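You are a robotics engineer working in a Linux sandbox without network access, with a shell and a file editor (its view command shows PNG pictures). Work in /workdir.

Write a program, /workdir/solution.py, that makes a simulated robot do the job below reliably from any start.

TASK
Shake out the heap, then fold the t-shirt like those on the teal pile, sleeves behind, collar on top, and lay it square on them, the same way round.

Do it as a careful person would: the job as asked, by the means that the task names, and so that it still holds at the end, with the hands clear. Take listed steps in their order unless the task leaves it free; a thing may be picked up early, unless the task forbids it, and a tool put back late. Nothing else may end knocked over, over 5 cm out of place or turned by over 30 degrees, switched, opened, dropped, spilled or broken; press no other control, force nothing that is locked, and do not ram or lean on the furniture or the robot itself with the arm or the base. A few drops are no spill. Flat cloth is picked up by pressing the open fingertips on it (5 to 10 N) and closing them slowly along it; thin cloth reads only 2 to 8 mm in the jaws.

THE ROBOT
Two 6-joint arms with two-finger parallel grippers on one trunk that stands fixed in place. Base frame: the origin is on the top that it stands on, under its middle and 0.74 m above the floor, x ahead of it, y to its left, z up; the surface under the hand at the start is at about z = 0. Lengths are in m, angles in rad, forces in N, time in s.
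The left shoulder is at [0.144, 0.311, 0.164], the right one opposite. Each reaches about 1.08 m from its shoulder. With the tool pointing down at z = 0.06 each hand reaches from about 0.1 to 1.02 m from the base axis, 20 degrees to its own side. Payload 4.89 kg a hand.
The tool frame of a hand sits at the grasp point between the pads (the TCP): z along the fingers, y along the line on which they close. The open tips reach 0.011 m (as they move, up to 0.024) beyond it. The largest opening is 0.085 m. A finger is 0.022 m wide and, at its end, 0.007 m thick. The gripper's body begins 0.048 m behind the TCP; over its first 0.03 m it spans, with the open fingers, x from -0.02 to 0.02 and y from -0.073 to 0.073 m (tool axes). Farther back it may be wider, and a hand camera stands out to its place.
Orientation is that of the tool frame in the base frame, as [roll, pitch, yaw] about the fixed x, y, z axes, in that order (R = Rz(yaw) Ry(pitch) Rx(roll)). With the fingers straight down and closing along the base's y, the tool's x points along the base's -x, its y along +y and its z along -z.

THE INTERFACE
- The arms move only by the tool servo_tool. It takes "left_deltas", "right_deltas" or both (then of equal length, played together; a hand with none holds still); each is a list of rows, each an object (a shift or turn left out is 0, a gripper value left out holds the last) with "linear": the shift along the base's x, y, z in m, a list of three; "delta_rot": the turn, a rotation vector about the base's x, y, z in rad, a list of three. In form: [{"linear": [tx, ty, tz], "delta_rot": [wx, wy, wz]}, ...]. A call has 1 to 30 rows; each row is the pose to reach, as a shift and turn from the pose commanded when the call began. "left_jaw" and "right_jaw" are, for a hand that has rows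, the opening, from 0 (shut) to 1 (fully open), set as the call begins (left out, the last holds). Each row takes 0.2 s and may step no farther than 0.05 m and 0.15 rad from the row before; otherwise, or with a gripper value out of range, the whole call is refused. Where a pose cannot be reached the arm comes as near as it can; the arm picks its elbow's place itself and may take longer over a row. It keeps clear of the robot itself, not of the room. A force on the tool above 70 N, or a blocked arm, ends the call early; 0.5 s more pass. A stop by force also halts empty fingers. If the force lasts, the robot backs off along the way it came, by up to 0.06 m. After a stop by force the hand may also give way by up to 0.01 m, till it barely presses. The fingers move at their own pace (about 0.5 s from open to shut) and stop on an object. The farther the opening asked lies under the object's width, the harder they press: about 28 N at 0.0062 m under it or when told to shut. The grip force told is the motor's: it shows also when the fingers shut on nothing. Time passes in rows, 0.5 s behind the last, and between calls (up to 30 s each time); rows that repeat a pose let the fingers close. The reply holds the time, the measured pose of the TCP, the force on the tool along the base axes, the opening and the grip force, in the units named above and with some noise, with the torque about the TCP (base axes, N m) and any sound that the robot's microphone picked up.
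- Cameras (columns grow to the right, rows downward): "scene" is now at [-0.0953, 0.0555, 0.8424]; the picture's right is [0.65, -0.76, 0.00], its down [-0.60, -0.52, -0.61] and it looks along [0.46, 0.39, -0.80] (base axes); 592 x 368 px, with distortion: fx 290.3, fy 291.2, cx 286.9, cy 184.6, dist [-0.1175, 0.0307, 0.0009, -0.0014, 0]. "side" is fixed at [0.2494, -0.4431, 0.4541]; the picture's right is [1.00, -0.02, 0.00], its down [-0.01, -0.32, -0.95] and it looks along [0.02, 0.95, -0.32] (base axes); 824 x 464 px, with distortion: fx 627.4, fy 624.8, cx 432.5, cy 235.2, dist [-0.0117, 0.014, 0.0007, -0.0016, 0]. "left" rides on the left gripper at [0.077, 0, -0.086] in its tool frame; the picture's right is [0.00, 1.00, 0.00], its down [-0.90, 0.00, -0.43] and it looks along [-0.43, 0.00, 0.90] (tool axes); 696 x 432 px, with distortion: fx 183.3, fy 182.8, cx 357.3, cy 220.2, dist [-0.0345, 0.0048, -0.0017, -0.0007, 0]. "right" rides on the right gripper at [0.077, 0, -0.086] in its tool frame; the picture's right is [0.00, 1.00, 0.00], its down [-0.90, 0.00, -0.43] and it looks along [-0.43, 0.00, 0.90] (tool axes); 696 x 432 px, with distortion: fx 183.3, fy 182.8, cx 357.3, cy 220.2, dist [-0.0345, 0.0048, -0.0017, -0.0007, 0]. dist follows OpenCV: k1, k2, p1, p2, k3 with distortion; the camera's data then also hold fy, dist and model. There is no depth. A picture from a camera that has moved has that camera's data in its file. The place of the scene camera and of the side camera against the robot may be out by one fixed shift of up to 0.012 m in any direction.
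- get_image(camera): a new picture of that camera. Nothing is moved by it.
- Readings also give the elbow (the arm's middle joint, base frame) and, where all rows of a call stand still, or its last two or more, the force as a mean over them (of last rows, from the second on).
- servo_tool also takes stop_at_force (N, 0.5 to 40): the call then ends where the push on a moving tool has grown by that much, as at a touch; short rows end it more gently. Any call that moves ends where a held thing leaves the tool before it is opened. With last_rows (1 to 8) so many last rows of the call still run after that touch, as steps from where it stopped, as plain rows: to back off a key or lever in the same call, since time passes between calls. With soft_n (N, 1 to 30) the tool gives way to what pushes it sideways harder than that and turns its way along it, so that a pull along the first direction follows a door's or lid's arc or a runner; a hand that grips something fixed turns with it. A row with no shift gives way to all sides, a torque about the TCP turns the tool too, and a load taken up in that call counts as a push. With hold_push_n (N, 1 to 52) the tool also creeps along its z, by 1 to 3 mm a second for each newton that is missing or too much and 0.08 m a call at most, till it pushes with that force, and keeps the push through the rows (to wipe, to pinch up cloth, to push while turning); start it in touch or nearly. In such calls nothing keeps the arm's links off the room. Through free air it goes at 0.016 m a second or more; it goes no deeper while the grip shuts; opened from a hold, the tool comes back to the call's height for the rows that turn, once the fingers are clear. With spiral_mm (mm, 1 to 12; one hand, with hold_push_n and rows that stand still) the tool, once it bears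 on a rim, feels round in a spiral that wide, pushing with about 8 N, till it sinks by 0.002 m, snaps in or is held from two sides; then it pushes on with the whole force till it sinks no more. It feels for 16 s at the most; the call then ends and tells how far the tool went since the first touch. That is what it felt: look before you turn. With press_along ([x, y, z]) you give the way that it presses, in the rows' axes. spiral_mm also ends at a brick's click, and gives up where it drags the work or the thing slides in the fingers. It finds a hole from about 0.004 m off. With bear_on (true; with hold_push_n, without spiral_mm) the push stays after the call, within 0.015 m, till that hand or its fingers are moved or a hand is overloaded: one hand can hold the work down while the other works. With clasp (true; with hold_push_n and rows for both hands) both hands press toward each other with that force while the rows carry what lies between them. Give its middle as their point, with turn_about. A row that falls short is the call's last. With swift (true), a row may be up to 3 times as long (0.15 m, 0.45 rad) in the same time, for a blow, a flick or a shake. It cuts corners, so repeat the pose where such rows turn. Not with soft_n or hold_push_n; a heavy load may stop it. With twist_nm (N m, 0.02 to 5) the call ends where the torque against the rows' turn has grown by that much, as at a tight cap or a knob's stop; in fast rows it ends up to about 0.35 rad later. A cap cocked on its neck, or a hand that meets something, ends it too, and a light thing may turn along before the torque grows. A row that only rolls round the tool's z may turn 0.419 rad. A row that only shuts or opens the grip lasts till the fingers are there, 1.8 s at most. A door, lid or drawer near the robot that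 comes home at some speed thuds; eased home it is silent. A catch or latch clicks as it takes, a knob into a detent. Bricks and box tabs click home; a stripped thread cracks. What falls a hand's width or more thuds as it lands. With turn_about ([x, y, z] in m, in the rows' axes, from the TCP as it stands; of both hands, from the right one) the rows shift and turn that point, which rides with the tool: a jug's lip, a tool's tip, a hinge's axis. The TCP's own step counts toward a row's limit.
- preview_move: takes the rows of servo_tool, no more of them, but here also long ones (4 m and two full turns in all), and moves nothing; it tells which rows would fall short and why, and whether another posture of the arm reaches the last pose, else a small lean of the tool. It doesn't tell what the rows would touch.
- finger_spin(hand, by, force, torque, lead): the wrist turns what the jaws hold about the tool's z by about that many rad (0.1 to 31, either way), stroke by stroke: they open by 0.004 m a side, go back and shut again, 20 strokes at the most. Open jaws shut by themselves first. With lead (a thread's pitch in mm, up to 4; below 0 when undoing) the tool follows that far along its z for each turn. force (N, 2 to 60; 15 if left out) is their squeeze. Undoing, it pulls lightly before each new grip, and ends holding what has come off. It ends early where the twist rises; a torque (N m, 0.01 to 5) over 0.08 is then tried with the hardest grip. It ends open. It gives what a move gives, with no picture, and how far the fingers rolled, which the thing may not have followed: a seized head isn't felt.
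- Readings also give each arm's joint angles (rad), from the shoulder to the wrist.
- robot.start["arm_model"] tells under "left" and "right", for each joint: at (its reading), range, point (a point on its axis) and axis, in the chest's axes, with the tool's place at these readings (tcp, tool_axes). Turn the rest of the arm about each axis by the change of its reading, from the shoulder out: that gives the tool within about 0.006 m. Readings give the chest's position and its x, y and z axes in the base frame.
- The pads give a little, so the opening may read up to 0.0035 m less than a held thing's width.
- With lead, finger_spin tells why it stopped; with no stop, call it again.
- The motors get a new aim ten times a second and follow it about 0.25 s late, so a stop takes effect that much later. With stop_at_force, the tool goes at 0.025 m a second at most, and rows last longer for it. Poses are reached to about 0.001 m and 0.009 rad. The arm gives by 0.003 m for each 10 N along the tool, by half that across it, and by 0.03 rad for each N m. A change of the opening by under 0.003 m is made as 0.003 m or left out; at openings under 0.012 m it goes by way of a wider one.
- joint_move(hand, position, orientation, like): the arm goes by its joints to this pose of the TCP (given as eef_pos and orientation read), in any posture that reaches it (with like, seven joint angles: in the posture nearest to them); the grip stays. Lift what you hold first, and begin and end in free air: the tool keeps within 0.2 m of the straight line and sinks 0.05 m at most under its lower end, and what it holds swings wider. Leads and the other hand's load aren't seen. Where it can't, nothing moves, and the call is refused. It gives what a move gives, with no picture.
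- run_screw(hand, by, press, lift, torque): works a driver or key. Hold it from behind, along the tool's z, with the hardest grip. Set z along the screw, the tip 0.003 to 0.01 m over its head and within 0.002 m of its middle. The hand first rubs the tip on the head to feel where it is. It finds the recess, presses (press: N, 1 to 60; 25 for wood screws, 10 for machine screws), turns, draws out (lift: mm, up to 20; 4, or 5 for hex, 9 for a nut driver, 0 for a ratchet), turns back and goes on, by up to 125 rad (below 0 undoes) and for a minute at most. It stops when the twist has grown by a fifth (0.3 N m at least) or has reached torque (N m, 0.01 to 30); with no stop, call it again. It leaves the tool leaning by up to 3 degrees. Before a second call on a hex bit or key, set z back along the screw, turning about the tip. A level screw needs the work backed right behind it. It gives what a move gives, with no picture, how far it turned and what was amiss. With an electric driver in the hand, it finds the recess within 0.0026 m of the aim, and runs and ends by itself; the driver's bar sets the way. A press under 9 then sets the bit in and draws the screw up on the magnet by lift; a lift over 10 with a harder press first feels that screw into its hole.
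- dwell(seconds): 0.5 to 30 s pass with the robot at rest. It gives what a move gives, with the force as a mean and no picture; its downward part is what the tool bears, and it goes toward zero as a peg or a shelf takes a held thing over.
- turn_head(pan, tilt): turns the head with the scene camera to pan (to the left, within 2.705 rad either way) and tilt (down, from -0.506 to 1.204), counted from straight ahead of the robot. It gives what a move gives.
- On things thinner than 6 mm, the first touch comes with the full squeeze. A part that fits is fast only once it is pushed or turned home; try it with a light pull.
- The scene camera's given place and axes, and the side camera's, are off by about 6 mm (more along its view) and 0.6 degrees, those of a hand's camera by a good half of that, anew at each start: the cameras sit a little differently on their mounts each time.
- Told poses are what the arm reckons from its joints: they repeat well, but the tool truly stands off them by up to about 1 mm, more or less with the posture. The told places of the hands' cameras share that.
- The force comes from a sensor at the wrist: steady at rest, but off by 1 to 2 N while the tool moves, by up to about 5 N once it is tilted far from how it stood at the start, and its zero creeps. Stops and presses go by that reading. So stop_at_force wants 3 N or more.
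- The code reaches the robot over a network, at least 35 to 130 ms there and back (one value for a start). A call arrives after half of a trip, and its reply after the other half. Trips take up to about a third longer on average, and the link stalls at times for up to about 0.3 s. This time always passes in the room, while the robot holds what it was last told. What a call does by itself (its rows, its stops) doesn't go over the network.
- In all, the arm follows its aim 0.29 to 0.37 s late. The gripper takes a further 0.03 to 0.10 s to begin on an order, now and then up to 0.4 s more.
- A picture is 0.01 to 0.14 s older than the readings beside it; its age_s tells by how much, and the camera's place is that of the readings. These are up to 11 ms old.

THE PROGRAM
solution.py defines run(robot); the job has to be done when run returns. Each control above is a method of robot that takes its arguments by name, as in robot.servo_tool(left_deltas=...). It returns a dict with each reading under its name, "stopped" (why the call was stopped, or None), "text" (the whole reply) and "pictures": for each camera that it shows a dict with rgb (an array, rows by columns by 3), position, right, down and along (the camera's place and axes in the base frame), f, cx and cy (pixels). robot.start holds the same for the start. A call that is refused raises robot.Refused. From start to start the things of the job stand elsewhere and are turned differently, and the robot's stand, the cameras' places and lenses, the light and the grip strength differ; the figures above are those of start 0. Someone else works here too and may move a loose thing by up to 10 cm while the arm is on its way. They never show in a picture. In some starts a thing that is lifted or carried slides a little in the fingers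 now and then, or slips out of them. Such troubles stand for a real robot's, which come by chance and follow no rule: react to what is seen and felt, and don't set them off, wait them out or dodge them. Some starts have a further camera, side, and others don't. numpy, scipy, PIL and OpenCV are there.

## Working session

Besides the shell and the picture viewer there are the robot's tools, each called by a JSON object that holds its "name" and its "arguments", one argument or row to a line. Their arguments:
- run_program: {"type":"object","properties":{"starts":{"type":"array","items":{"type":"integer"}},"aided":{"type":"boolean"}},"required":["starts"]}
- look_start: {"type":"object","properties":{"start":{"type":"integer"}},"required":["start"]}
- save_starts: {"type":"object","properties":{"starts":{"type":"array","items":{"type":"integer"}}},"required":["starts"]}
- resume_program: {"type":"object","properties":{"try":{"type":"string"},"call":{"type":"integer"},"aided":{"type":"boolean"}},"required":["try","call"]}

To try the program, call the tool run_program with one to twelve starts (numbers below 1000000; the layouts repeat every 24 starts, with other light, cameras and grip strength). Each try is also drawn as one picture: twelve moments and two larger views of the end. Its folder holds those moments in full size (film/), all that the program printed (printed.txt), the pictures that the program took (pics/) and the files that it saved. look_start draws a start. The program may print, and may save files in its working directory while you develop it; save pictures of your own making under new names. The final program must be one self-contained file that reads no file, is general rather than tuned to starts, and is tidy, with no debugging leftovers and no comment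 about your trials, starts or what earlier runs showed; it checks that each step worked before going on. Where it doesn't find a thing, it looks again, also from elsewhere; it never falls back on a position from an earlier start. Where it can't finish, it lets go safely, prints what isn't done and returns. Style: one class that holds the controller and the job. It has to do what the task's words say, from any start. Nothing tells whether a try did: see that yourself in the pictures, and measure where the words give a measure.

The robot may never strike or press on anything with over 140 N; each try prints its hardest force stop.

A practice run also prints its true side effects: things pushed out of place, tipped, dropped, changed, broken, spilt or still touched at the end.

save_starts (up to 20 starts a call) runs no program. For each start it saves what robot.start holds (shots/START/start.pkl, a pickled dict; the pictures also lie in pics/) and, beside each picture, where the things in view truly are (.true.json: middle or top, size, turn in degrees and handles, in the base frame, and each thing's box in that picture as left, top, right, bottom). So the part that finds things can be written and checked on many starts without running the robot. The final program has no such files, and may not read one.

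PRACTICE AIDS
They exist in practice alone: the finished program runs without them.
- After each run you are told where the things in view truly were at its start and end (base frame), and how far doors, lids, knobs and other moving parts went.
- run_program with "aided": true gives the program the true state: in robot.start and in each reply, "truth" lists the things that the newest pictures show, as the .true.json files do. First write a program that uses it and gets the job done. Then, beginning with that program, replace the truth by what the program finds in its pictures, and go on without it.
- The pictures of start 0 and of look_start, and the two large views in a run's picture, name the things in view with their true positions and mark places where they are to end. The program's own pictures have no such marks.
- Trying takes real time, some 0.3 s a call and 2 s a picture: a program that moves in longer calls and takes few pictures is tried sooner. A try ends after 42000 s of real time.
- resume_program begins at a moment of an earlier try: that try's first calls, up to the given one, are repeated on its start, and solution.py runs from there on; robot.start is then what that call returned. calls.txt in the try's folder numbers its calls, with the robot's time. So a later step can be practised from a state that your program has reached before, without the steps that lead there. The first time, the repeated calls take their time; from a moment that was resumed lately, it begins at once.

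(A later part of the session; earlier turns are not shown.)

```bash
cd /workdir && cat src/c_move.py src/d_plan.py
```

```text
    # ---------------------------------------------------------------- moving

    def call(self, name, **arguments):
        reply = getattr(self.robot, name)(**arguments)
        if "left_eef_pos" in reply:
            self.state = reply
        return reply

    def fill(self, paths, step, turn):
        """Rows from where the hands are through their waypoints, in step with each other."""
        paths = {hand: np.vstack([self.pose(hand), path]) for hand, path in paths.items()}
        moves = np.diff(list(paths.values()), axis=1)
        counts = np.maximum(np.linalg.norm(moves[..., :3], axis=-1) / step, np.linalg.norm(moves[..., 3:], axis=-1) / turn)
        counts = np.maximum(np.ceil(counts.max(0)), 1).astype(int)
        return {hand: np.vstack([np.linspace(a, b, n + 1)[1:] for a, b, n in zip(path, path[1:], counts)])
                for hand, path in paths.items()}

    def play(self, paths, jaws=None, step=0.046, turn=0.14, **options):
        """Moves the hands through their waypoints together and checks that they arrived."""
        rows = self.fill(paths, step, turn)
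        count = max(map(len, rows.values()))
        for part in np.array_split(np.arange(count), -(-count // 30)):
            arguments = {hand + "_jaw": jaw for hand, jaw in (jaws or {}).items()}
            for hand in rows:
                (tcp, rot), (tcps, rots) = self.frame(self.pose(hand)), self.frame(rows[hand][part])
                turns = Rotation.from_matrix(rots @ rot.T).as_rotvec()
                arguments[hand + "_deltas"] = [{"linear": shift.tolist(), "delta_rot": w.tolist()}
                                               for shift, w in zip(tcps - tcp, turns)]
            stopped = self.call("servo_tool", **arguments, **options)["stopped"]
            if stopped:
                raise RuntimeError("a move was stopped: " + stopped)
            for hand in rows:
                error = self.pose(hand) - rows[hand][part[-1]]
                if np.linalg.norm(error[:3]) > 0.015 or np.linalg.norm(error[3:]) > 0.1:
                    raise RuntimeError(f"the {hand} hand fell short of its goal")

    @staticmethod
    def duration(a, b):
        return np.maximum(np.linalg.norm((b - a)[..., :3], axis=-1) / 0.45, np.linalg.norm((b - a)[..., 3:], axis=-1) / 1.5)

    def way_round(self, goals, seed):
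        """Waypoints that take both hands to their goals, bettered in turn at random, and the room that they lack."""
        random = np.random.default_rng(seed)
        share = np.arange(31) / 30
        spare = np.minimum(0.15 * np.minimum(share, 1 - share) - 0.008, 0.012)

        def rate(hand, vias):
            way = np.concatenate([vias[:, :1]] + [np.linspace(vias[:, k], vias[:, k + 1], 11, axis=1)[:, 1:] for k in range(3)], 1)
            slack, spheres = self.slack(hand, way)
            return slack + 0.003 - min(0, *slack[0, [0, -1]]), spheres

        def lack():
            room = self.apart(rated["left"][1], rated["right"][1]) - spare
            return -min(room.min() - min(0, *room[[0, -1]]), rated["left"][0].min(), rated["right"][0].min())

        best = {hand: np.linspace(self.pose(hand), goals[hand], 4) for hand in HANDS}
        rated = {hand: [x[0] for x in rate(hand, best[hand][None])] for hand in HANDS}
        for attempt, hand in enumerate(HANDS * 12):
            if lack() <= 0:
                break
            vias = best[hand] + np.zeros((120, 1, 1))
            vias[1::3, 1:3] = best[hand][np.sort(random.integers(0, 4, (40, 2)))]
            vias[2::6, 1:3, 0] = HOME[hand][0] - 0.1
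            spread = np.linspace(0, 1.4 - 0.04 * attempt, 120)[:, None, None] * [0.1, 0.15, 0.1, 0.2, 0.25, 0.25]
            vias[:, 1:3] += spread * (0.7 * random.normal(size=(120, 1, 6)) + 0.6 * random.normal(size=(120, 2, 6)))
            vias[1:, 1:3, 2] = np.maximum(vias[1:, 1:3, 2], 0.11)
            slack, spheres = rate(hand, vias)
            cost = (self.strain(slack) + self.strain(self.apart(spheres, rated[OTHER[hand]][1]) - spare)).sum(1)
            k = (cost + 3 * self.duration(vias[:, :-1], vias[:, 1:]).sum(1)).argmin()
            best[hand], rated[hand] = vias[k], (slack[k], spheres[k])
        return {hand: via[1:] for hand, via in best.items()}, lack()

    def travel(self, goals, jaws=None):
        """Takes the empty hands to their goals; if no way is clear or they are held up, by way of their home poses."""
        for attempt, aim in enumerate((goals, goals, HOME, goals, HOME, goals)):
            way, lack = self.way_round(aim, attempt)
            if lack < 0.012 + 0.002 * attempt:
                with suppress(RuntimeError):
                    self.play(way, jaws, step=0.09, turn=0.28, swift=True)
                    if aim is goals:
                        return
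        raise RuntimeError("the hands found no way to their goals")

    def ring(self, radii, count):
        """The origin and points on circles round it."""
        return np.vstack([[0, 0]] + [r * self.unit(np.arange(count) * 2 * np.pi / count) for r in radii])

    def lens(self, hand):
        """A hand's camera in the axes of its tool."""
        picture, start = self.robot.start["pictures"][hand], self.robot.start
        rot = Rotation.from_euler("xyz", start[hand + "_orientation"]).as_matrix()
        axes = {key: np.asarray(picture[key]) @ rot for key in ("right", "down", "along")}
        return dict(picture, position=(np.asarray(picture["position"]) - start[hand + "_eef_pos"]) @ rot, **axes)

    def look(self, centre, points, height, central=0.3, hands=HANDS, shun=()):
        """Brings a hand camera over a place, with the points in plain sight and its yaw far from those to shun; gives the hand."""
        points = np.c_[points, np.zeros(len(points))]
        best = (np.inf, None, None)
        for hand in hands:
            lens, other = self.lens(hand), OTHER[hand]
            views = np.array([[*(centre + shift), z, yaw, *lean] for shift in self.ring((0.06, 0.13), 6)
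                              for z in (height, height + 0.08) for yaw in np.arange(-4, 4.1, 0.5)
                              for lean in self.ring((0.35,), 6)])
            eyes = views[:, :3].copy()
            rots = self.frame(views)[1]
            views[:, :3] += rots @ ([0, 0, TIP] - lens["position"])
            slack, spheres = self.slack(hand, views)
            inside = self.project(lens, (points - self.frame(views)[0][:, None]) @ rots)[2]
            cost = (self.strain(slack) + 30 * (~inside).mean(1) + 0.25 * self.duration(self.pose(hand), views)
                    + central * (((eyes[:, :2] - centre) / 0.06) ** 2).sum(1) + 3 * (eyes[:, 2] - height)
                    + sum(1.5 * np.cos(views[:, 3] - yaw) for yaw in shun))
            keep = np.argsort(cost)[:700]
            cost[keep] += 30 * self.hidden(eyes[keep], points, *self.screens(hand, views[keep], True)).mean(1)
            keep = keep[np.argsort(cost[keep])[:15]]
            now = self.pose(other)
            rests = np.array([now] + [[x, SIDE[other] * y, z, yaw, 0, 0] for x in (0.2, 0.35, 0.5)
                                      for y in (0.0, 0.2, 0.35, 0.5, 0.65, 0.8) for z in (0.17, 0.4)
                                      for yaw in (now[3], np.clip(now[3], -1.5, 1.5))])
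            rest_slack, rest_spheres = self.slack(other, rests)
            screens, radii = self.screens(other, rests, False)
            total = (cost[keep, None] + self.strain(rest_slack) + 0.25 * self.duration(now, rests)
                     + self.strain(self.apart(spheres[keep, None], rest_spheres[None]) - 0.02)
                     + 30 * self.hidden(eyes[keep, None], points, screens[None], radii).mean(-1))
            i, j = np.unravel_index(total.argmin(), total.shape)
            if total[i, j] < best[0]:
                best = (total[i, j], hand, {hand: views[keep[i]], other: rests[j]})
        self.travel(best[2], {best[1]: 1.0})
        return best[1]

    def holding(self, hand):
        return 0.001 < self.state[hand + "_grip_width"] < 0.025

    def pinch(self, poses, inward):
        """Presses the open fingertips on the cloth and shuts them by steps; a miss is tried farther in."""
        for _ in range(3):
            down = {hand: [pose + [0, 0, 0.02, 0, 0, 0], pose] for hand, pose in poses.items()}
            self.play(self.ease(down) if len(down) == 2 else down)
            for jaw in (0.5, 0.33, 0.17):
                self.call("servo_tool", hold_push_n=7.0, press_along=[0, 0, -1],
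                          **{hand + "_deltas": [{}] for hand in poses}, **{hand + "_jaw": jaw for hand in poses})
            self.call("servo_tool", **{hand + "_deltas": [{}] for hand in poses}, **{hand + "_jaw": 0.0 for hand in poses})
            poses = {hand: pose + np.r_[0.006 * inward[hand], 0, 0, 0, 0]
                     for hand, pose in poses.items() if not self.holding(hand)}
            if not poses:
                return
            self.play({hand: [pose + [0, 0, 0.04, 0, 0, 0]] * 3 for hand, pose in poses.items()}, dict.fromkeys(poses, 0.7))
        raise RuntimeError("the fingers did not catch the cloth")

    def carry(self, first, last):
        """Plays a stretch of the planned paths with cloth in the hands."""
        self.play(self.ease({hand: path[first:last] for hand, path in self.paths.items()}))
        if not all(map(self.holding, HANDS)):
            raise RuntimeError("the cloth slipped out of the fingers")

    def draw_taut(self, slack):
        """Moves the hands apart by steps, from that waypoint toward the next, until the cloth pulls."""
        left, right = self.paths["left"], self.paths["right"]
        line, span = self.unit(self.angle(left[slack] - right[slack])), np.linalg.norm((left - right)[slack:slack + 2, :2], axis=1)

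        def tension():
            return np.subtract(self.state["right_ft_force"], self.state["left_ft_force"])[:2] @ line / 2
        zero = tension()
        for share in np.arange(0.02, span[1] + 0.045 - span[0], 0.02) / (span[1] - span[0]):
            shares = np.r_[share, share, [min(share, 1)] * 4]
            poses = {hand: path[slack] + shares * (path[slack + 1] - path[slack]) for hand, path in self.paths.items()}
            self.play({hand: [pose] for hand, pose in poses.items()})
            if tension() - zero > 1.5:
                break
        for hand, path in self.paths.items():
            path[slack + 1:, :2] += poses[hand][:2] - path[slack + 1, :2]

    def release(self, jaw=0.3):
        """Opens the fingers and leaves by the last two waypoints."""
        paths, self.paths = self.paths, None
        rest = {hand: paths[hand][[-3, -3, -2, -1]] + self.pose(hand) - paths[hand][-3] for hand in HANDS}
        self.play(self.ease(rest), dict.fromkeys(HANDS, jaw))

    def let_go(self):
        """Takes what the hands still hold to the nearer end of their paths, opens them and lifts them."""
        paths, self.paths = self.paths, None
        with suppress(RuntimeError, self.robot.Refused):
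            if paths and any(self.holding(hand) for hand in HANDS):
                here = sum(np.linalg.norm((path - self.pose(hand))[1:-2, :3], axis=1) for hand, path in paths.items()).argmin() + 1
                rest = np.s_[here:0:-1] if 2 * here < len(paths["left"]) - 1 else np.s_[here:-2]
                self.play(self.ease({hand: path[rest] + [0, 0, 0.015, 0, 0, 0] for hand, path in paths.items()}))
        with suppress(RuntimeError, self.robot.Refused):
            self.play({hand: [self.pose(hand)] * 3 + [self.pose(hand) + HOVER] for hand in HANDS}, dict.fromkeys(HANDS, 0.5))

    # ---------------------------------------------------------------- planning two-handed strokes

    def stroke(self, hand, tips, grips, turn=0.0, toward=0.0, tilt=0.0, roll=0.06, slide=None):
        """The ways in which a hand can pinch at the first of the tips and let go at the last.

        A grip is (heading from the pinch to the cloth's edge, cost): the fingers close along it, the
        outer one lower by roll. On the way the hand turns by turn, and should lean by tilt toward
        a heading that turns with it. A way begins above the pinch and ends drawn back, or slid
        along, and lifted."""
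        turn, tilt = (np.broadcast_to(x, len(tips)) for x in (turn, tilt))
        azimuth = self.angle(tips[0, :2] - SHOULDER[:2] * [1, SIDE[hand]]) + 0.3 * SIDE[hand]
        ways, costs, axes = [], [], []
        for outward, cost in grips:
            for yaw in outward + np.pi * np.arange(-4.5, 5):
                if abs(yaw + turn[[0, -1]] - azimuth).max() < 3.5:
                    lean = tilt[:, None] * self.unit(toward + turn) + roll * self.unit(outward + turn)
                    ways.append(np.c_[tips, yaw + turn, lean])
                    costs.append(cost + 0.03 * abs(yaw - azimuth))
                    axes.append(self.axes(outward))
        ways, axes = np.array(ways), np.array(axes)
        leans = self.ring((0.2, 0.42, 0.68, 0.95), 8)
        poses = np.repeat(ways[:, :, None], len(leans), 2)
        poses[..., 4:] += leans
        at_pinch = np.array([(roll + more, pitch) for pitch in np.linspace(-0.625, 0.625, 11) for more in (-0.08, 0, 0.1)])
        poses[:, 0, :, 4:] = at_pinch @ axes
        poses[:, 0, :, 2] += 0.011 * abs(at_pinch[:, 1]) + 0.03 * np.maximum(abs(at_pinch[:, 0]) - 0.06, 0)
        offsets = poses[..., 4:] - ways[:, :, None, 4:]
        cost = np.r_[2.0, [0.3] * (len(tips) - 2), 2.5][:, None] * (offsets ** 2).sum(-1)
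        cost[:, 0] += np.array(costs)[:, None] + 40 * (at_pinch[:, 0] - roll) ** 2
        back = poses[:, -1:].copy()
        back[..., :3] += -0.04 * self.frame(back)[1][..., 2] if slide is None else slide
        ends = [0, *range(len(tips)), -1, -1]
        return self.choices(hand, np.concatenate([poses[:, :1] + HOVER, poses, back, back + HOVER], 1), offsets[:, ends],
                            np.pad(cost, ((0, 0), (1, 2), (0, 0))), np.r_[20, [1.5] * (len(tips) - 1), 40, 3])

    def choices(self, hand, poses, offsets, cost, stiffness):
        """Poses by way, waypoint and lean, with what each costs and what each change of lean costs."""
        slack, spheres = self.slack(hand, poses)
        square = ((offsets[:, 1:, :, None] - offsets[:, :-1, None]) ** 2).sum(-1)
        change = square * np.reshape(stiffness, (-1, 1, 1)) + 30 * np.maximum(square - 0.3, 0)
        return {"poses": poses, "spheres": spheres.astype("f4"), "cost": cost + self.strain(slack), "change": change}

    def ease(self, paths):
        """Fills paths in by short steps, leaning the hands a little more where that keeps them clear."""
        strokes = {}
        for hand, rows in self.fill(paths, 0.045, 0.1).items():
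            leans = self.ring((0.05, 0.11, 0.19, 0.3), 8)
            offsets = np.zeros((1, len(rows), 1, 1)) + leans
            cost = np.r_[100, [2] * (len(rows) - 2), 100][:, None] * (offsets ** 2).sum(-1)
            strokes[hand] = self.choices(hand, rows[:, None] + np.pad(offsets, [(0, 0)] * 3 + [(4, 0)]), offsets, cost, 60)
        return self.solve(strokes)[1]

    @staticmethod
    def cheapest(stroke):
        """What each way of a stroke costs at least, leaving the other arm out of account."""
        total = stroke["cost"][:, 0]
        for k in range(1, stroke["cost"].shape[1]):
            total = (total[:, None] + stroke["change"][:, k - 1]).min(-1) + stroke["cost"][:, k]
        return total.min(-1)

    def solve(self, strokes):
        """The best pair of paths for the strokes of both hands, and its cost."""
        left, right = strokes["left"], strokes["right"]
        bounds, best = self.cheapest(left)[:, None] + self.cheapest(right), (np.inf, None)
        for i, j in zip(*np.unravel_index(np.argsort(bounds, None)[:5], bounds.shape)):
            if bounds[i, j] > best[0] - 0.2 or (best[1] and bounds[i, j] > 40):
                break
            cost = (left["cost"][i, :, :, None] + right["cost"][j, :, None]
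                    + self.strain(self.apart(left["spheres"][i, :, :, None], right["spheres"][j, :, None])))
            for k in range(1, len(cost)):
                moved = (cost[k - 1] + left["change"][i, k - 1, :, :, None]).min(1)
                cost[k] += (moved[:, None] + right["change"][j, k - 1]).min(2)
            if cost[-1].min() < best[0]:
                run = [np.unravel_index(cost[-1].argmin(), cost[-1].shape)]
                for k in range(len(cost) - 2, -1, -1):
                    total = cost[k] + left["change"][i, k, run[0][0], :, None] + right["change"][j, k, run[0][1]]
                    run.insert(0, np.unravel_index(total.argmin(), total.shape))
                points, run = np.arange(len(cost)), np.array(run)
                best = (cost[-1].min(), {"left": left["poses"][i, points, run[:, 0]], "right": right["poses"][j, points, run[:, 1]]})
        return best

    def either_way(self, points, plan):
        """The better plan of the two ways in which the hands can share two points."""
        line = (points[0] - points[1]) / np.linalg.norm(points[0] - points[1])
        shares = [share for share, sign in (((0, 1), 1), ((1, 0), -1)) if sign * line[1] > -0.55]
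        return min((plan(dict(zip(HANDS, share))) for share in shares), key=lambda found: found[0])

    def route(self, points, body, lift, end, heading, half, lay):
        """Lifts two points toward the body of the cloth, carries them and lays them at an end.

        Gives for each point its tips and its side of the heading, and the turn, and the cost
        of the hanging cloth coming near the robot."""
        line = points[0] - points[1]
        side = np.sign(line @ self.unit(heading[0] + np.pi / 2))
        turn = self.wrap(heading[1] - self.angle(side * line) + np.pi / 2)
        up = np.array([[*(points.mean(0) + s * body), z, 0, np.linalg.norm(line) / 2] for s, z in lift])
        down = np.array([[*(end + s * self.unit(heading[1])), z, turn, 0] for s, z in lay])
        down[:, 4] = half
        count = int(np.ceil(np.linalg.norm((down[0] - up[-1]) / [0.14, 0.14, 0.14, 0.5, 0.1])))
        way = np.vstack([up, np.linspace(up[-1], down[0], max(count, 2) + 1)[1:-1], down])
        across = way[:, 4:] * self.unit(self.angle(line) + way[:, 3])
        tips = [np.c_[way[:, :2] + sign * across, way[:, 2]] for sign in (1, -1)]
        curtain = way[None, :, :2] + np.linspace(-1.2, 1.2, 7)[:, None, None] * across
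        near = np.min([np.linalg.norm(curtain - at, axis=-1) - r for at, r in FOOTINGS], (0, 1))
        return tips, way[:, 3], 20 * np.maximum(0.03 - near, 0).sum()

    def plan_shake(self, corners, level, hang, place):
        """Takes two corners, spreads them and lays the shirt at a place (middle, heading of its free end).

        The first corner comes to lie on the right of that heading."""
        points, (span, drop), heading = np.array([point for point, _ in corners]), hang, place[1] + np.pi
        spans = np.repeat([min(np.linalg.norm(points[0] - points[1]), span - 0.01, 0.31), span], (1, 5))
        lift = np.c_[[0, 0, 0], level + np.array([0.002, 0.15, drop - 0.04])]
        lay = [(-drop, drop + 0.06)] * 2 + [(-drop, drop - 0.05), (-0.22, 0.17), (-0.11, 0.105), (0, 0.04)]
        tips, turn, cost = self.route(points, np.zeros(2), lift, place[0] + 0.44 * drop * self.unit(heading),
                                      (self.angle(points[0] - points[1]) - np.pi / 2, heading), spans / 2, lay)
        total, paths = self.either_way(points, lambda share: self.solve({
            hand: self.stroke(hand, tips[k], [(corners[k][1] + a, 0.15 * abs(a)) for a in (-0.8, 0, 0.8, 1.57)], turn)
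            for hand, k in share.items()}))
        return total + cost + 0.5 * turn[-1] ** 2, paths

    def plan_hem(self, points, outward, place):
        """Takes the hem's corners and lays the shirt on its other face at a place (middle, heading of its hem)."""
        centre, heading = place
        tips, turn, cost = self.route(points, -self.unit(outward), LIFT_BY_HEM, centre + 0.17 * self.unit(heading),
                                      (outward + np.pi, heading), np.linalg.norm(points[0] - points[1]) / 2 + 0.002, LAY_BY_HEM)
        slide = np.r_[0.07 * self.unit(heading), -0.007]
        total, paths = self.either_way(points, lambda share: self.solve({
            hand: self.stroke(hand, tips[k], [(outward, 0)], turn, slide=slide) for hand, k in share.items()}))
        return total + cost + 0.5 * turn[-1] ** 2, paths

    def plan_side(self, points, middle, heading, sign, line):
        """Folds a side over the back by its sleeve and its hem, along a line that far from the middle at each."""
        normal = heading + sign * np.pi / 2
        out = self.unit(normal)
        beyond = np.maximum((points - middle) @ out - line, 0.01)
        sweep = np.linspace(0, np.pi, 9)
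        grips = [[(normal + a, 1.2 * abs(a)) for a in (-0.6, 0, 0.6)], [(normal, 0), (normal - sign * 0.6, 1.2), (normal + sign * 0.5, 3)]]

        def plan(share):
            strokes = {}
            for hand, k in share.items():
                inward = beyond[k] - (beyond[k] - BEND[k] * sweep / np.pi) * np.cos(sweep)
                tips = np.c_[points[k] - inward[:, None] * out, 0.003 + 0.75 * beyond[k] * np.sin(sweep) + 0.012 * sweep / np.pi]
                tips[0, 2] = TOUCH
                strokes[hand] = self.stroke(hand, tips, grips[k], 0.0, normal, -0.6 * sweep / np.pi)
            return self.solve(strokes)
        return self.either_way(points, plan)

    def plan_halve(self, points, heading, travel):
        """Takes the strip by its hem and turns that over, toward a heading, onto the shoulders."""
        sweep = np.linspace(0, np.pi, 9)
        way = np.c_[travel / 2 * (1 - np.cos(sweep))[:, None] * self.unit(heading),
                    TOUCH + 0.38 * travel * np.sin(sweep) + 0.032 * sweep / np.pi]
        grips = [(heading + np.pi + a, 6 * abs(a)) for a in (-0.5, 0, 0.5)]
        return self.either_way(points, lambda share: self.solve({
            hand: self.stroke(hand, np.r_[points[k], 0] + way, grips, 0.0, heading, 0.5 * sweep / np.pi) for hand, k in share.items()}))

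    def plan_stack(self, points, heading, swerves=(0,)):
        """Takes the packet at two points of its fold and lays it on the pile the other way up, its collar landing first.

        The packet swerves toward the hand that leans more toward the collar; the lay is turned against that."""
        pile, plans = self.pile, []
        ahead, left = self.axes(pile["heading"])
        end = pile["centre"] - (pile["size"][0] / 2 - 0.049) * ahead
        for swerve in swerves:
            tips, turn, cost = self.route(points, self.unit(heading), LIFT_BY_FOLD, end, (heading, pile["heading"] + np.pi - swerve),
                                          np.linalg.norm(points[0] - points[1]) / 2, np.add(LAY_BY_FOLD, [0, pile["top"]]))
            total, paths = self.either_way(points, lambda share: self.solve({
                hand: self.stroke(hand, tips[k], [(heading + np.pi, 0)], turn, roll=0.15) for hand, k in share.items()}))
            across = paths["left"][-3] - paths["right"][-3]
            remaining = SWERVE * np.sign(across[:2] @ left) * across[4:] @ ahead - swerve
            plans.append((total + cost + 0.1 * turn[-1] ** 2 + 3000 * remaining ** 2 * (len(swerves) > 1), paths))
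        return min(plans, key=lambda plan: plan[0])

    # ---------------------------------------------------------------- choosing places on the table

    @staticmethod
    def rim(corners):
        """Points along a line through corners and along its mirror image."""
        half = np.linspace(corners[:-1], corners[1:], 3, endpoint=False).reshape(-1, 2)
        return np.vstack([half, corners[-1:], half * [1, -1], np.multiply(corners[-1:], [1, -1])])

    def crowding(self, points, margin):
        """How far points (..., n, 2) are from having a free margin of table round them."""
        free = np.min([np.linalg.norm(points - at, axis=-1) - r for at, r in FOOTINGS]
                      + [self.to_box(points, self.pile), self.on_table(points)], 0)
        return np.maximum(margin - free, 0)

    def awkward(self, pairs):
        """A rough cost for the two hands to be at pairs of points (..., n, 2, 2)."""
        reach = np.linalg.norm(pairs[..., None, :] - SHOULDER[:2] * [[1, 1], [1, -1]], axis=-1)
        cost = (np.maximum(0.33 - reach, 0) / 0.1) ** 2 + (np.maximum(reach - 0.8, 0) / 0.12) ** 2
        line = pairs[..., 0, :] - pairs[..., 1, :]
        slant = line[..., 1] / np.linalg.norm(line, axis=-1)
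        straight = cost[..., 0, 0] + cost[..., 1, 1] + 6 * np.maximum(-slant, 0)
        return np.minimum(straight, cost[..., 0, 1] + cost[..., 1, 0] + 6 * np.maximum(slant, 0)).sum(-1)

    def best_place(self, rough, exact, good):
        """The best of all places (x, y, heading): sifted by a rough cost, decided by the exact one.

        The search goes on while a place with a good exact cost could still win; a poor winner is nudged about."""
        places = np.stack(np.meshgrid(np.arange(0.1, 0.8, 0.02), np.arange(-0.7, 0.7, 0.02),
                                      np.arange(-np.pi, np.pi, np.pi / 24)), -1).reshape(-1, 3)
        places = places[self.crowding(places[:, :2], 0.1) == 0]
        costs = np.concatenate([rough(part[:, None, :2], part[:, 2]) for part in np.array_split(places, 20)])

        def rate(place):
            cost = exact(place[:2], place[2])
            return cost + rough(place[None, None, :2], place[2:])[0], cost, tuple(place)
        found = []
        while len(found) < 6 or (len(found) < 24 and costs.min() + good < min(found)[0]):
            place = places[costs.argmin()]
            found.append(rate(place))
            offset = np.c_[places[:, :2] - place[:2], 0.2 * self.wrap(places[:, 2] - place[2])]
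            costs[np.linalg.norm(offset, axis=1) < (0.055 if found[-1][1] < 2.5 * good else 0.08)] += 100
        for best in sorted(found)[:2]:
            for nudge in np.vstack([k * np.diag([0.02, 0.02, 0.09]) for k in (1, -1, 0.5, -0.5)]):
                while min(found)[1] > 1.5 * good and (trial := rate(best[2] + nudge)) < best:
                    found.append(best := trial)
        *centre, heading = min(found)[2]
        return np.array(centre), heading

    def folding_place(self):
        """Where to lay the shirt out so that it lies clear and every fold is within reach."""
        both = np.array([[1, 1], [1, -1]])
        body = self.rim([(0.235, 0), (0.235, 0.08), (0.21, 0.16), (0.03, 0.16), (-0.16, 0.16), (-0.22, 0.05), (-0.22, 0)])
        sleeves = self.rim([(-0.04, 0.22), (-0.11, 0.26), (-0.16, 0.16)])
        hem, cuff, shoulder = (np.array(point) * both for point in ((0.205, 0.155), (-0.11, 0.255), (-0.185, 0.055)))
        pairs = np.array([hem, hem * [-1.4, 1], [cuff[0], hem[0]], [cuff[1], hem[1]], shoulder, shoulder * [-1.25, 1]])

        def rough(centres, headings):
            axes = self.axes(headings)
            return (200 * self.crowding(centres + body @ axes, 0.035).max(-1) + 100 * self.crowding(centres + sleeves @ axes, 0.035).max(-1)
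                    + 0.5 * self.awkward(centres[:, None] + pairs @ axes[:, None]) + 0.3 * self.wrap(headings - self.pile["heading"]) ** 2)

        def exact(centre, heading):
            hems, cuffs, shoulders = (centre + points @ self.axes(heading) for points in (hem, cuff, shoulder))
            parts = [self.plan_hem(hems - 0.33 * self.unit(heading), heading + np.pi, (centre, heading)),
                     *(self.plan_side(np.array([cuffs[k], hems[k]]), centre, heading, 1 - 2 * k, 0.1) for k in (0, 1)),
                     self.plan_halve(shoulders + 0.4 * self.unit(heading), heading + np.pi, 0.375),
                     self.plan_stack(shoulders + 0.173 * self.unit(heading), heading + np.pi)]
            return sum(cost for cost, _ in parts)
        return self.best_place(rough, exact, 7)

    def staging_place(self, plan, length, natural):
        """Where a plan should lay a shirt of that length for its hem to be taken next; it needs no turn for the natural heading."""
        both, longer = np.array([[1, 1], [1, -1]]), np.array([length / BY_CUFFS[1], 1])
        body = self.rim([(0.17, 0), (0.17, 0.16), (0, 0.16)]) * longer
        top = self.rim([(-0.06, 0.2), (-0.14, 0.22), (-0.14, 0)]) * longer
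        pairs = np.array([(0.14, 0.14), (-0.15, 0.21), (0.19, 0.21)])[:, None] * both * longer

        def rough(centres, headings):
            axes = self.axes(headings)
            return (300 * self.crowding(centres + body @ axes, 0.04).max(-1) + 40 * self.crowding(centres + top @ axes, 0.02).max(-1)
                    + 0.5 * self.awkward(centres[:, None] + pairs @ axes[:, None]) + 8 * ((centres[:, 0] - self.place[0]) ** 2).sum(-1)
                    + 1.5 * self.wrap(headings + np.pi - self.place[1]) ** 2 + 4 * np.maximum(abs(self.wrap(headings - natural)) - 1.3, 0) ** 2)

        def exact(centre, heading):
            return plan((centre, heading))[0] + self.plan_hem(centre + pairs[0] @ self.axes(heading), heading, self.place)[0]
        return self.best_place(rough, exact, 4)
```

```bash
cd /workdir && cat src/e_job.py src/z_dev.py src/zz_var.py
```

```text
    # ---------------------------------------------------------------- the job

    def look_round(self):
        """Pictures of the whole table from the head, with the arms out of the way."""
        self.travel(HOME)
        pictures = []
        for pan in np.array([0.9, 0, -0.9]) * np.copysign(1, self.state["head pan, tilt"][0]):
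            self.call("turn_head", pan=float(pan), tilt=1.1)
            pictures.append(self.picture("scene"))
        self.call("turn_head", pan=0.0, tilt=1.05)
        return pictures

    def survey(self):
        """Finds the table, the pile and the heap, and chooses where to fold."""
        pictures = self.look_round()
        self.table = self.find_table(pictures)
        things = self.find_things(pictures + [self.picture(hand) for hand in HANDS])
        if len(things) < 2:
            raise RuntimeError("the heap and the pile were not both found")
        self.calibrate(things[0])
        self.shirt, self.place = (things[1], self.pile["heading"] + np.pi), self.folding_place()

    def find_pile(self, centre):
        """Measures the pile from above, unless its print shows that it has not moved; gives the hand that saw it."""
        for height in (0.36, 0.46, 0.54):
            hand = self.look(centre, centre + self.ring((0.08, 0.42 * height), 16), height)
            picture, top = self.picture(hand), self.pile["top"] if self.pile else 0.04
            pile = self.pile if self.pile and self.shows_print(picture, top, 0.005) else self.measure_pile(picture, centre, top)
            if pile:
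                self.pile = pile
                return hand
        raise RuntimeError("the pile could not be made out")

    def calibrate(self, centre):
        """Looks at the pile from several sides with both hands, to learn its height and how the cameras sit."""
        for _ in range(2):
            first = self.find_pile(centre)
            centre, views = self.pile["centre"], [(first, self.pile["picture"])]
            for hand, count in ((first, 2), (OTHER[first], 3)):
                yaws = [self.pose(hand)[3]] if hand == first else []
                for shift in self.ring((0.1,), count)[1:]:
                    self.look(centre + shift, centre + self.ring((0.06, 0.12), 8), 0.36, 0.15, [hand], yaws)
                    yaws.append(self.pose(hand)[3])
                    views.append((hand, self.picture(hand)))
            fit = self.fit_mounts(views)
            if fit:
                self.mounts, top = fit
                self.pile = self.measure_pile(self.remount(views[0][1], self.mounts[first]), centre, top) or self.pile
                return

    def see_shirt(self, size, height, z=0.004):
        """Looks down on the shirt, expected within a box of that size; again where a part is out of sight."""
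        spots = np.array([(a, b) for a in np.linspace(-0.5, 0.5, 5) for b in np.linspace(-0.5, 0.5, 5) if abs(a * b) < 0.2])
        centre, pictures = self.shirt[0], []
        spots = spots * size @ self.axes(self.shirt[1])
        for attempt in range(3):
            pictures.append(self.picture(self.look(centre, centre + spots, height + 0.03 * attempt, 0.15)))
            shape = self.outline(pictures, centre, z)
            if not shape:
                things = [thing for thing in self.find_things(self.look_round()) if self.to_box(thing, self.pile) > 0]
                centre = things[0] if things else self.pile["centre"]
            elif len(shape["cut"]) > 20 and attempt < 2:
                centre = shape["points"].mean(0)
                spots = shape["cut"][::len(shape["cut"]) // 12] - centre
            else:
                return shape
        raise RuntimeError("the shirt was not found")

    def take(self, plan, shape):
        """Pinches the cloth as a plan begins; gives the head's picture from just before."""
        cost, paths = plan
        if cost > 80:
            raise RuntimeError("the cloth lies out of the hands' reach")
        middle = shape["points"].mean(0)
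        self.travel({hand: path[0] for hand, path in paths.items()}, dict.fromkeys(HANDS, 0.7))
        self.paths, before = paths, self.picture("scene")
        self.pinch({hand: path[1] for hand, path in paths.items()},
                   {hand: self.unit(self.angle(middle - path[1, :2])) for hand, path in paths.items()})
        return before

    def shake_out(self, shape, corners, hang, level=0.0):
        """Takes the shirt by two corners, shakes it open and lays it down with its free end trailing."""
        corners = sorted(corners, key=lambda corner: corner[0] @ self.unit(self.shirt[1] + np.pi / 2))
        plan = partial(self.plan_shake, corners, level, hang)
        place = self.staging_place(plan, hang[1], self.angle(corners[0][0] - corners[1][0]) + np.pi / 2)
        self.take(plan(place), shape)
        self.carry(2, -7)
        self.shirt = place
        self.draw_taut(-8)
        jerk = np.r_[-0.04 * self.unit(place[1]), -0.06, 0, 0, 0]
        self.play({hand: [path[-7] + k * jerk for k in (1, 1, 0, 0) * 3 + (0, 0)] for hand, path in self.paths.items()},
                  step=0.1, swift=True)
        self.carry(-6, -2)
        self.release()

    def turn_over(self, shape, outward):
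        """Takes the shirt by its hem and lays it flat on its other face: at the folding place, if that is its front."""
        for _ in range(2):
            points = np.array([point for point, _ in self.find_corners(shape, outward)])
            outward = self.angle(points[0] - points[1]) - np.pi / 2
        plan, place = partial(self.plan_hem, points, outward), self.place
        if shape["print"] < 0.0012 or plan(place)[0] > 30:
            place = self.staging_place(plan, BY_CORNERS[1], outward + np.pi)
        self.take(plan(place), shape)
        self.carry(2, -2)
        self.shirt = place
        self.release()

    def lies_ready(self, shape, heading):
        """Whether the shirt lies on its front at the folding place, its trunk flat and both sleeves out."""
        astray = np.linalg.norm(shape["points"].mean(0) - self.place[0]) + 0.3 * abs(self.wrap(heading - self.place[1]))
        if astray > 0.2 or shape["print"] > 0.0007 or np.ptp(shape["points"] @ self.unit(heading)) < 0.38:
            return False
        middle, heading, length = self.centre_line(shape, heading)
        amiss, sleeve = self.flatness(shape, middle - length / 2 * self.unit(heading), heading)
        return amiss < 0.003 and sleeve > 0.18

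    def spread_out(self):
        """Shakes and turns the shirt until it lies ready to be folded; gives its outline."""
        shakes = 0
        for attempt in range(12):
            shape = self.see_shirt(*(((0.5, 0.54), 0.49) if attempt else ((0.32, 0.32), 0.42)))
            heading, likeness = self.find_hem(shape, self.shirt[1])
            if likeness < 0.945:
                corners, hang = (self.find_corners(shape, self.shirt[1]), BY_CORNERS) if shakes % 2 else (self.find_cuffs(shape), BY_CUFFS)
                self.shake_out(shape, corners, hang)
                shakes += 1
            elif not self.lies_ready(shape, heading):
                self.turn_over(shape, heading)
            else:
                self.shirt = self.centre_line(shape, heading)[:2]
                return shape
        raise RuntimeError("the shirt could not be laid flat")

    def fold_side(self, sign):
        """Folds a side with its sleeve over the back: the first from the spread shirt, the second in line with the first."""
        shape = self.spread_out() if sign > 0 else self.see_shirt((0.48, 0.5), 0.47)
        (middle, heading), widths = self.shirt, self.pile["size"][1] - NARROWER
        points = np.array([self.outermost(shape, heading + sign * (np.pi / 2 + 0.25), 0.017),
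                           self.outermost(shape, heading + sign * np.pi / 4)])
        edge = widths / 2
        if sign < 0:
            self.expect(shape, heading, (0.39, 0.26), (0.47, 0.385), "the first side is not folded in")
            edge = self.fold_edge(shape, middle, heading, (points - middle) @ self.unit(heading))
        before = self.take(self.plan_side(points, middle, heading, sign, DRAG + widths - edge), shape)
        drift, out = self.drift(before, self.picture("scene"), sign), self.unit(heading + sign * np.pi / 2)
        for path in self.paths.values():
            inward = (path[1, :2] - path[:, :2]) @ out
            more = np.clip(np.polyval(drift, (path[1, :2] - middle) @ self.unit(heading)), -DRAG, DRAG)
            path[:, :2] += np.outer(2 * more * np.minimum(inward / inward[-3], 1), out)
        self.carry(2, -2)
        self.release()

    def expect(self, shape, heading, least, most, trouble):
        """Makes sure that an outline measures as it should along a heading and across it."""
        size = np.ptp(shape["points"] @ self.axes(heading).T, axis=0)
        if (size < least).any() or (size > most).any():
            raise RuntimeError(trouble)

    def halve(self):
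        """Folds the hem over onto the shoulders."""
        shape = self.see_shirt((0.5, 0.26), 0.44, 0.008)
        strip, (length, width) = self.fit_box(shape["points"], self.shirt[1], (0.15, 0.9)), self.pile["size"]
        self.expect(shape, strip["heading"], (0.39, width - 0.035), (0.47, width + 0.035), "the sides are not folded in")
        points, ahead = self.find_end(shape, strip), self.unit(strip["heading"])
        fold = strip["centre"] + (length + 0.015 - strip["size"][0] / 2) * ahead
        self.take(self.plan_halve(points, strip["heading"] + np.pi, 2 * (points[0] - fold) @ ahead), shape)
        self.carry(2, -2)
        self.release()
        self.shirt = fold - length / 2 * ahead, strip["heading"]

    def stack(self):
        """Lays the packet on the pile, collar over collar."""
        self.find_pile(self.pile["centre"])
        shape = self.see_shirt((0.3, 0.26), 0.38, 0.012)
        packet = self.fit_box(shape["points"], self.shirt[1], (0.25, 0.88))
        self.expect(shape, packet["heading"], self.pile["size"] - 0.04, self.pile["size"] + 0.04, "the shirt is not folded to size")
        self.take(self.plan_stack(self.find_end(shape, packet), packet["heading"] + np.pi, np.linspace(-0.05, 0.1, 7)), shape)
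        hang = -1 - len(LAY_BY_FOLD)
        self.carry(2, hang)
        self.call("dwell", seconds=0.5)
        self.shirt = self.pile["centre"], self.pile["heading"] + np.pi
        self.carry(hang, -2)
        self.release(0.35)

    def see_top(self):
        """Looks down on the pile with the shirt on it; gives the picture and their outline."""
        centre = self.pile["centre"]
        picture = self.picture(self.look(centre, centre + self.ring((0.07, 0.13, 0.17), 12), 0.38))
        grid, colours, seen = self.plan_view(picture, centre, 0.3, self.pile["top"] + PACKET / 2)
        blobs = self.blobs(grid, ndimage.binary_opening(self.teal(colours, seen)), 0.02)
        if not blobs:
            raise RuntimeError("the pile could not be made out")
        return picture, self.shape(grid, ndimage.binary_fill_holes(blobs[0]))

    def check(self):
        """Makes sure that the shirt keeps to the pile's edges and shows its print where the pile did."""
        picture, shape = self.see_top()
        if self.to_box(shape["points"], self.pile).max() > 0.021:
            raise RuntimeError("the shirt sticks out over the pile")
        if not self.shows_print(picture, self.pile["top"] + PACKET, 0.025):
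            raise RuntimeError("the shirt does not lie smooth and square on the pile")

    def take_off(self):
        """Takes the shirt off the pile by its shoulders, if it lies there, and shakes it out."""
        if self.to_box(self.shirt[0], self.pile) < 0:
            picture, shape = self.see_top()
            if not self.outline([picture], self.pile["centre"], 0.004):
                corners = [(point, self.pile["heading"]) for point in self.find_end(shape, self.pile)]
                self.shake_out(shape, corners, BY_SHOULDERS, self.pile["top"] + 0.008)

    def attempt(self, *steps):
        """Takes steps in turn, each a second time if it fails; gives the trouble that remains, if any."""
        for step in steps:
            for last in (False, True):
                try:
                    step()
                    break
                except (RuntimeError, ValueError, IndexError, self.robot.Refused) as trouble:
                    self.let_go()
                    if last:
                        return trouble
        return None

    def do_job(self):
        trouble = self.attempt(self.survey)
        if not trouble:
            for _ in range(4):
                trouble = self.attempt(self.take_off, partial(self.fold_side, 1), partial(self.fold_side, -1),
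                                       self.halve, self.stack, self.check)
                if not trouble:
                    return
        print("The shirt is not neatly folded on the pile:", trouble)


def run(robot):
    ShirtFolder(robot).do_job()


import os, pickle, time, traceback, builtins, copy
np.set_printoptions(precision=3, suppress=True, linewidth=200)
_log = None
def log(*a):
    global _log
    _log = _log or open('log.txt', 'a')
    builtins.print(*a, file=_log, flush=True)
class Enough(Exception): pass
class Dev(ShirtFolder):
    step = 'start'; count = 0; extra = True; last = None
    def call(self, name, **k):
        t = time.time(); r = super().call(name, **k); L = self.state
        n = max([len(v) for kk, v in k.items() if kk.endswith('deltas')] + [0])
        log('   ', name, n, 't', L['t'], 'real %.0f' % (time.time() - t), *[x for h in HANDS for x in (h[0].upper(), self.pose(h), L[h + '_ft_force'], L[h + '_grip_width'])], r.get('stopped') or '')
        return r
    def save(self, p, name):
        f = '%02d_%s_%s.pkl' % (self.count, self.step, name); p['pile'] = self.pile and {k: v for k, v in self.pile.items() if k != 'picture'}; pickle.dump((p, None), open(f, 'wb')); self.count += 1; return f
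    def picture(self, cam):
        p = super().picture(cam); self.last = (p, self.save(p, 'look' if cam != 'scene' else 'scene')); return p
    def snap(self, name, cams):
        for cam in cams:
            if self.extra and cam in self.robot.start['pictures']: self.save(ShirtFolder.picture(self, cam), name + cam[:2])
    def take(self, plan, shape):
        cost, paths = plan
        p, f = self.last; p['marks'] = [(k, path[i, :2]) for path in paths.values() for k, i in ((0, 1), (1, -3))]; pickle.dump((p, None), open(f, 'wb'))
        log('PLAN', self.step, 'cost %.1f' % cost, 'apart %.3f' % self.apart(*[self.arm(h, paths[h])[1] for h in HANDS]).min() if len(paths) == 2 else '')
        for h, p in paths.items(): log('PLAN  ', h, 'slack %.3f' % self.slack(h, p)[0].min(), p[1], p[-3], 'spin %.0f leans %.2f %.2f' % (np.degrees(p[-3, 3] - p[1, 3]), np.linalg.norm(p[1, 4:]), np.linalg.norm(p[-3, 4:])))
        r = super().take(plan, shape); log('PINCH', self.step, [self.state[h + '_grip_width'] for h in HANDS]); return r
    def drift(self, *a):
        r = super().drift(*a); log('DRIFT', a[2], DRAG + np.polyval(r, [-0.1, 0.2]), self.shirt); return r
    def carry(self, first, last):
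        if self.step == 'stack' and last == -2:
            self.snap('hang', ('side', 'scene'))
        super().carry(first, last)
    def release(self, *a):
        if self.step == 'stack': self.snap('down', ('side', 'scene', 'left', 'right'))
        super().release(*a)
    def fit_mounts(self, views):
        r = super().fit_mounts(views); log('MOUNTS', r and ({k: 1000 * v for k, v in r[0].items()}, r[1]), [self.find_print(p, self.pile['top'])[2] for _, p in views]); return r
    def see_top(self):
        picture, shape = r = super().see_top(); spots, found, scores = self.find_print(picture, self.pile['top'] + PACKET); d = (found - spots) @ self.axes(self.pile['heading']).T
        log('CHECK', self.state['t'], 'over %.3f' % self.to_box(shape['points'], self.pile).max(), 'along', d[:, 0], 'left', d[:, 1], 'scores', scores); self.snap('end', ('side', 'scene')); return r
    def best_place(self, *a):
        t = time.time(); r = super().best_place(*a); log('PLACE' if self.step == 'survey' else 'STAGE', r[0], '%.2f' % r[1], 'cpu %.0f' % (time.time() - t)); return r
    def expect(self, shape, heading, *a):
        log('SIZE', self.step, np.ptp(shape['points'] @ self.axes(heading).T, axis=0)); super().expect(shape, heading, *a)
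    def centre_line(self, *a):
        r = super().centre_line(*a); log('FLAT', r); return r
    def flatness(self, *a):
        r = super().flatness(*a); log('AMISS', r); return r
    def find_hem(self, shape, *a):
        r = super().find_hem(shape, *a); log('HEM', np.array(r), 'print %.4f cut %.2f area %.3f length %.3f' % (shape['print'], len(shape['cut']) * CELL, len(shape['points']) * CELL ** 2, np.ptp(shape['points'] @ self.unit(r[0])))); return r
    def fit_box(self, *a):
        r = super().fit_box(*a); log('BOX', self.step, r['centre'], '%.3f' % r['heading'], r['size']); return r
def _stage(name):
    f = getattr(ShirtFolder, name)
    def g(self, *a, **k):
        if self.state['t'] > LIMIT.get(name, 1e9): raise Enough(name)
        old = self.step; self.step = name; log('STEP', name, self.state['t'], a if len(str(a)) < 300 else '')
        try: r = f(self, *a, **k)
        except RuntimeError as e: log('FAIL', name, self.state['t'], e); raise
        except (ValueError, IndexError, self.robot.Refused) as e: log('FAIL', name, self.state['t'], traceback.format_exc()); raise
        finally: self.step = old
        log('DONE', name, self.state['t'], [self.pile[k] for k in ('centre', 'heading', 'size', 'top')] if name in ('survey', 'stack') else ''); return r
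    setattr(Dev, name, g)
for _n in ('survey', 'spread_out', 'shake_out', 'turn_over', 'fold_side', 'halve', 'stack', 'check', 'take_off', 'let_go'): _stage(_n)
def run(robot):
    try: variant(int(os.getcwd().split('start')[-1]))
    except ValueError: LIMIT.clear()
    try: Dev(robot).do_job()
    except Enough as e: log('ENOUGH', e); print('practice limit at', e)
    except Exception: log(traceback.format_exc()); print(traceback.format_exc())
LIMIT = {'shake_out': 130, 'turn_over': 175}
def variant(n):
    pass
```

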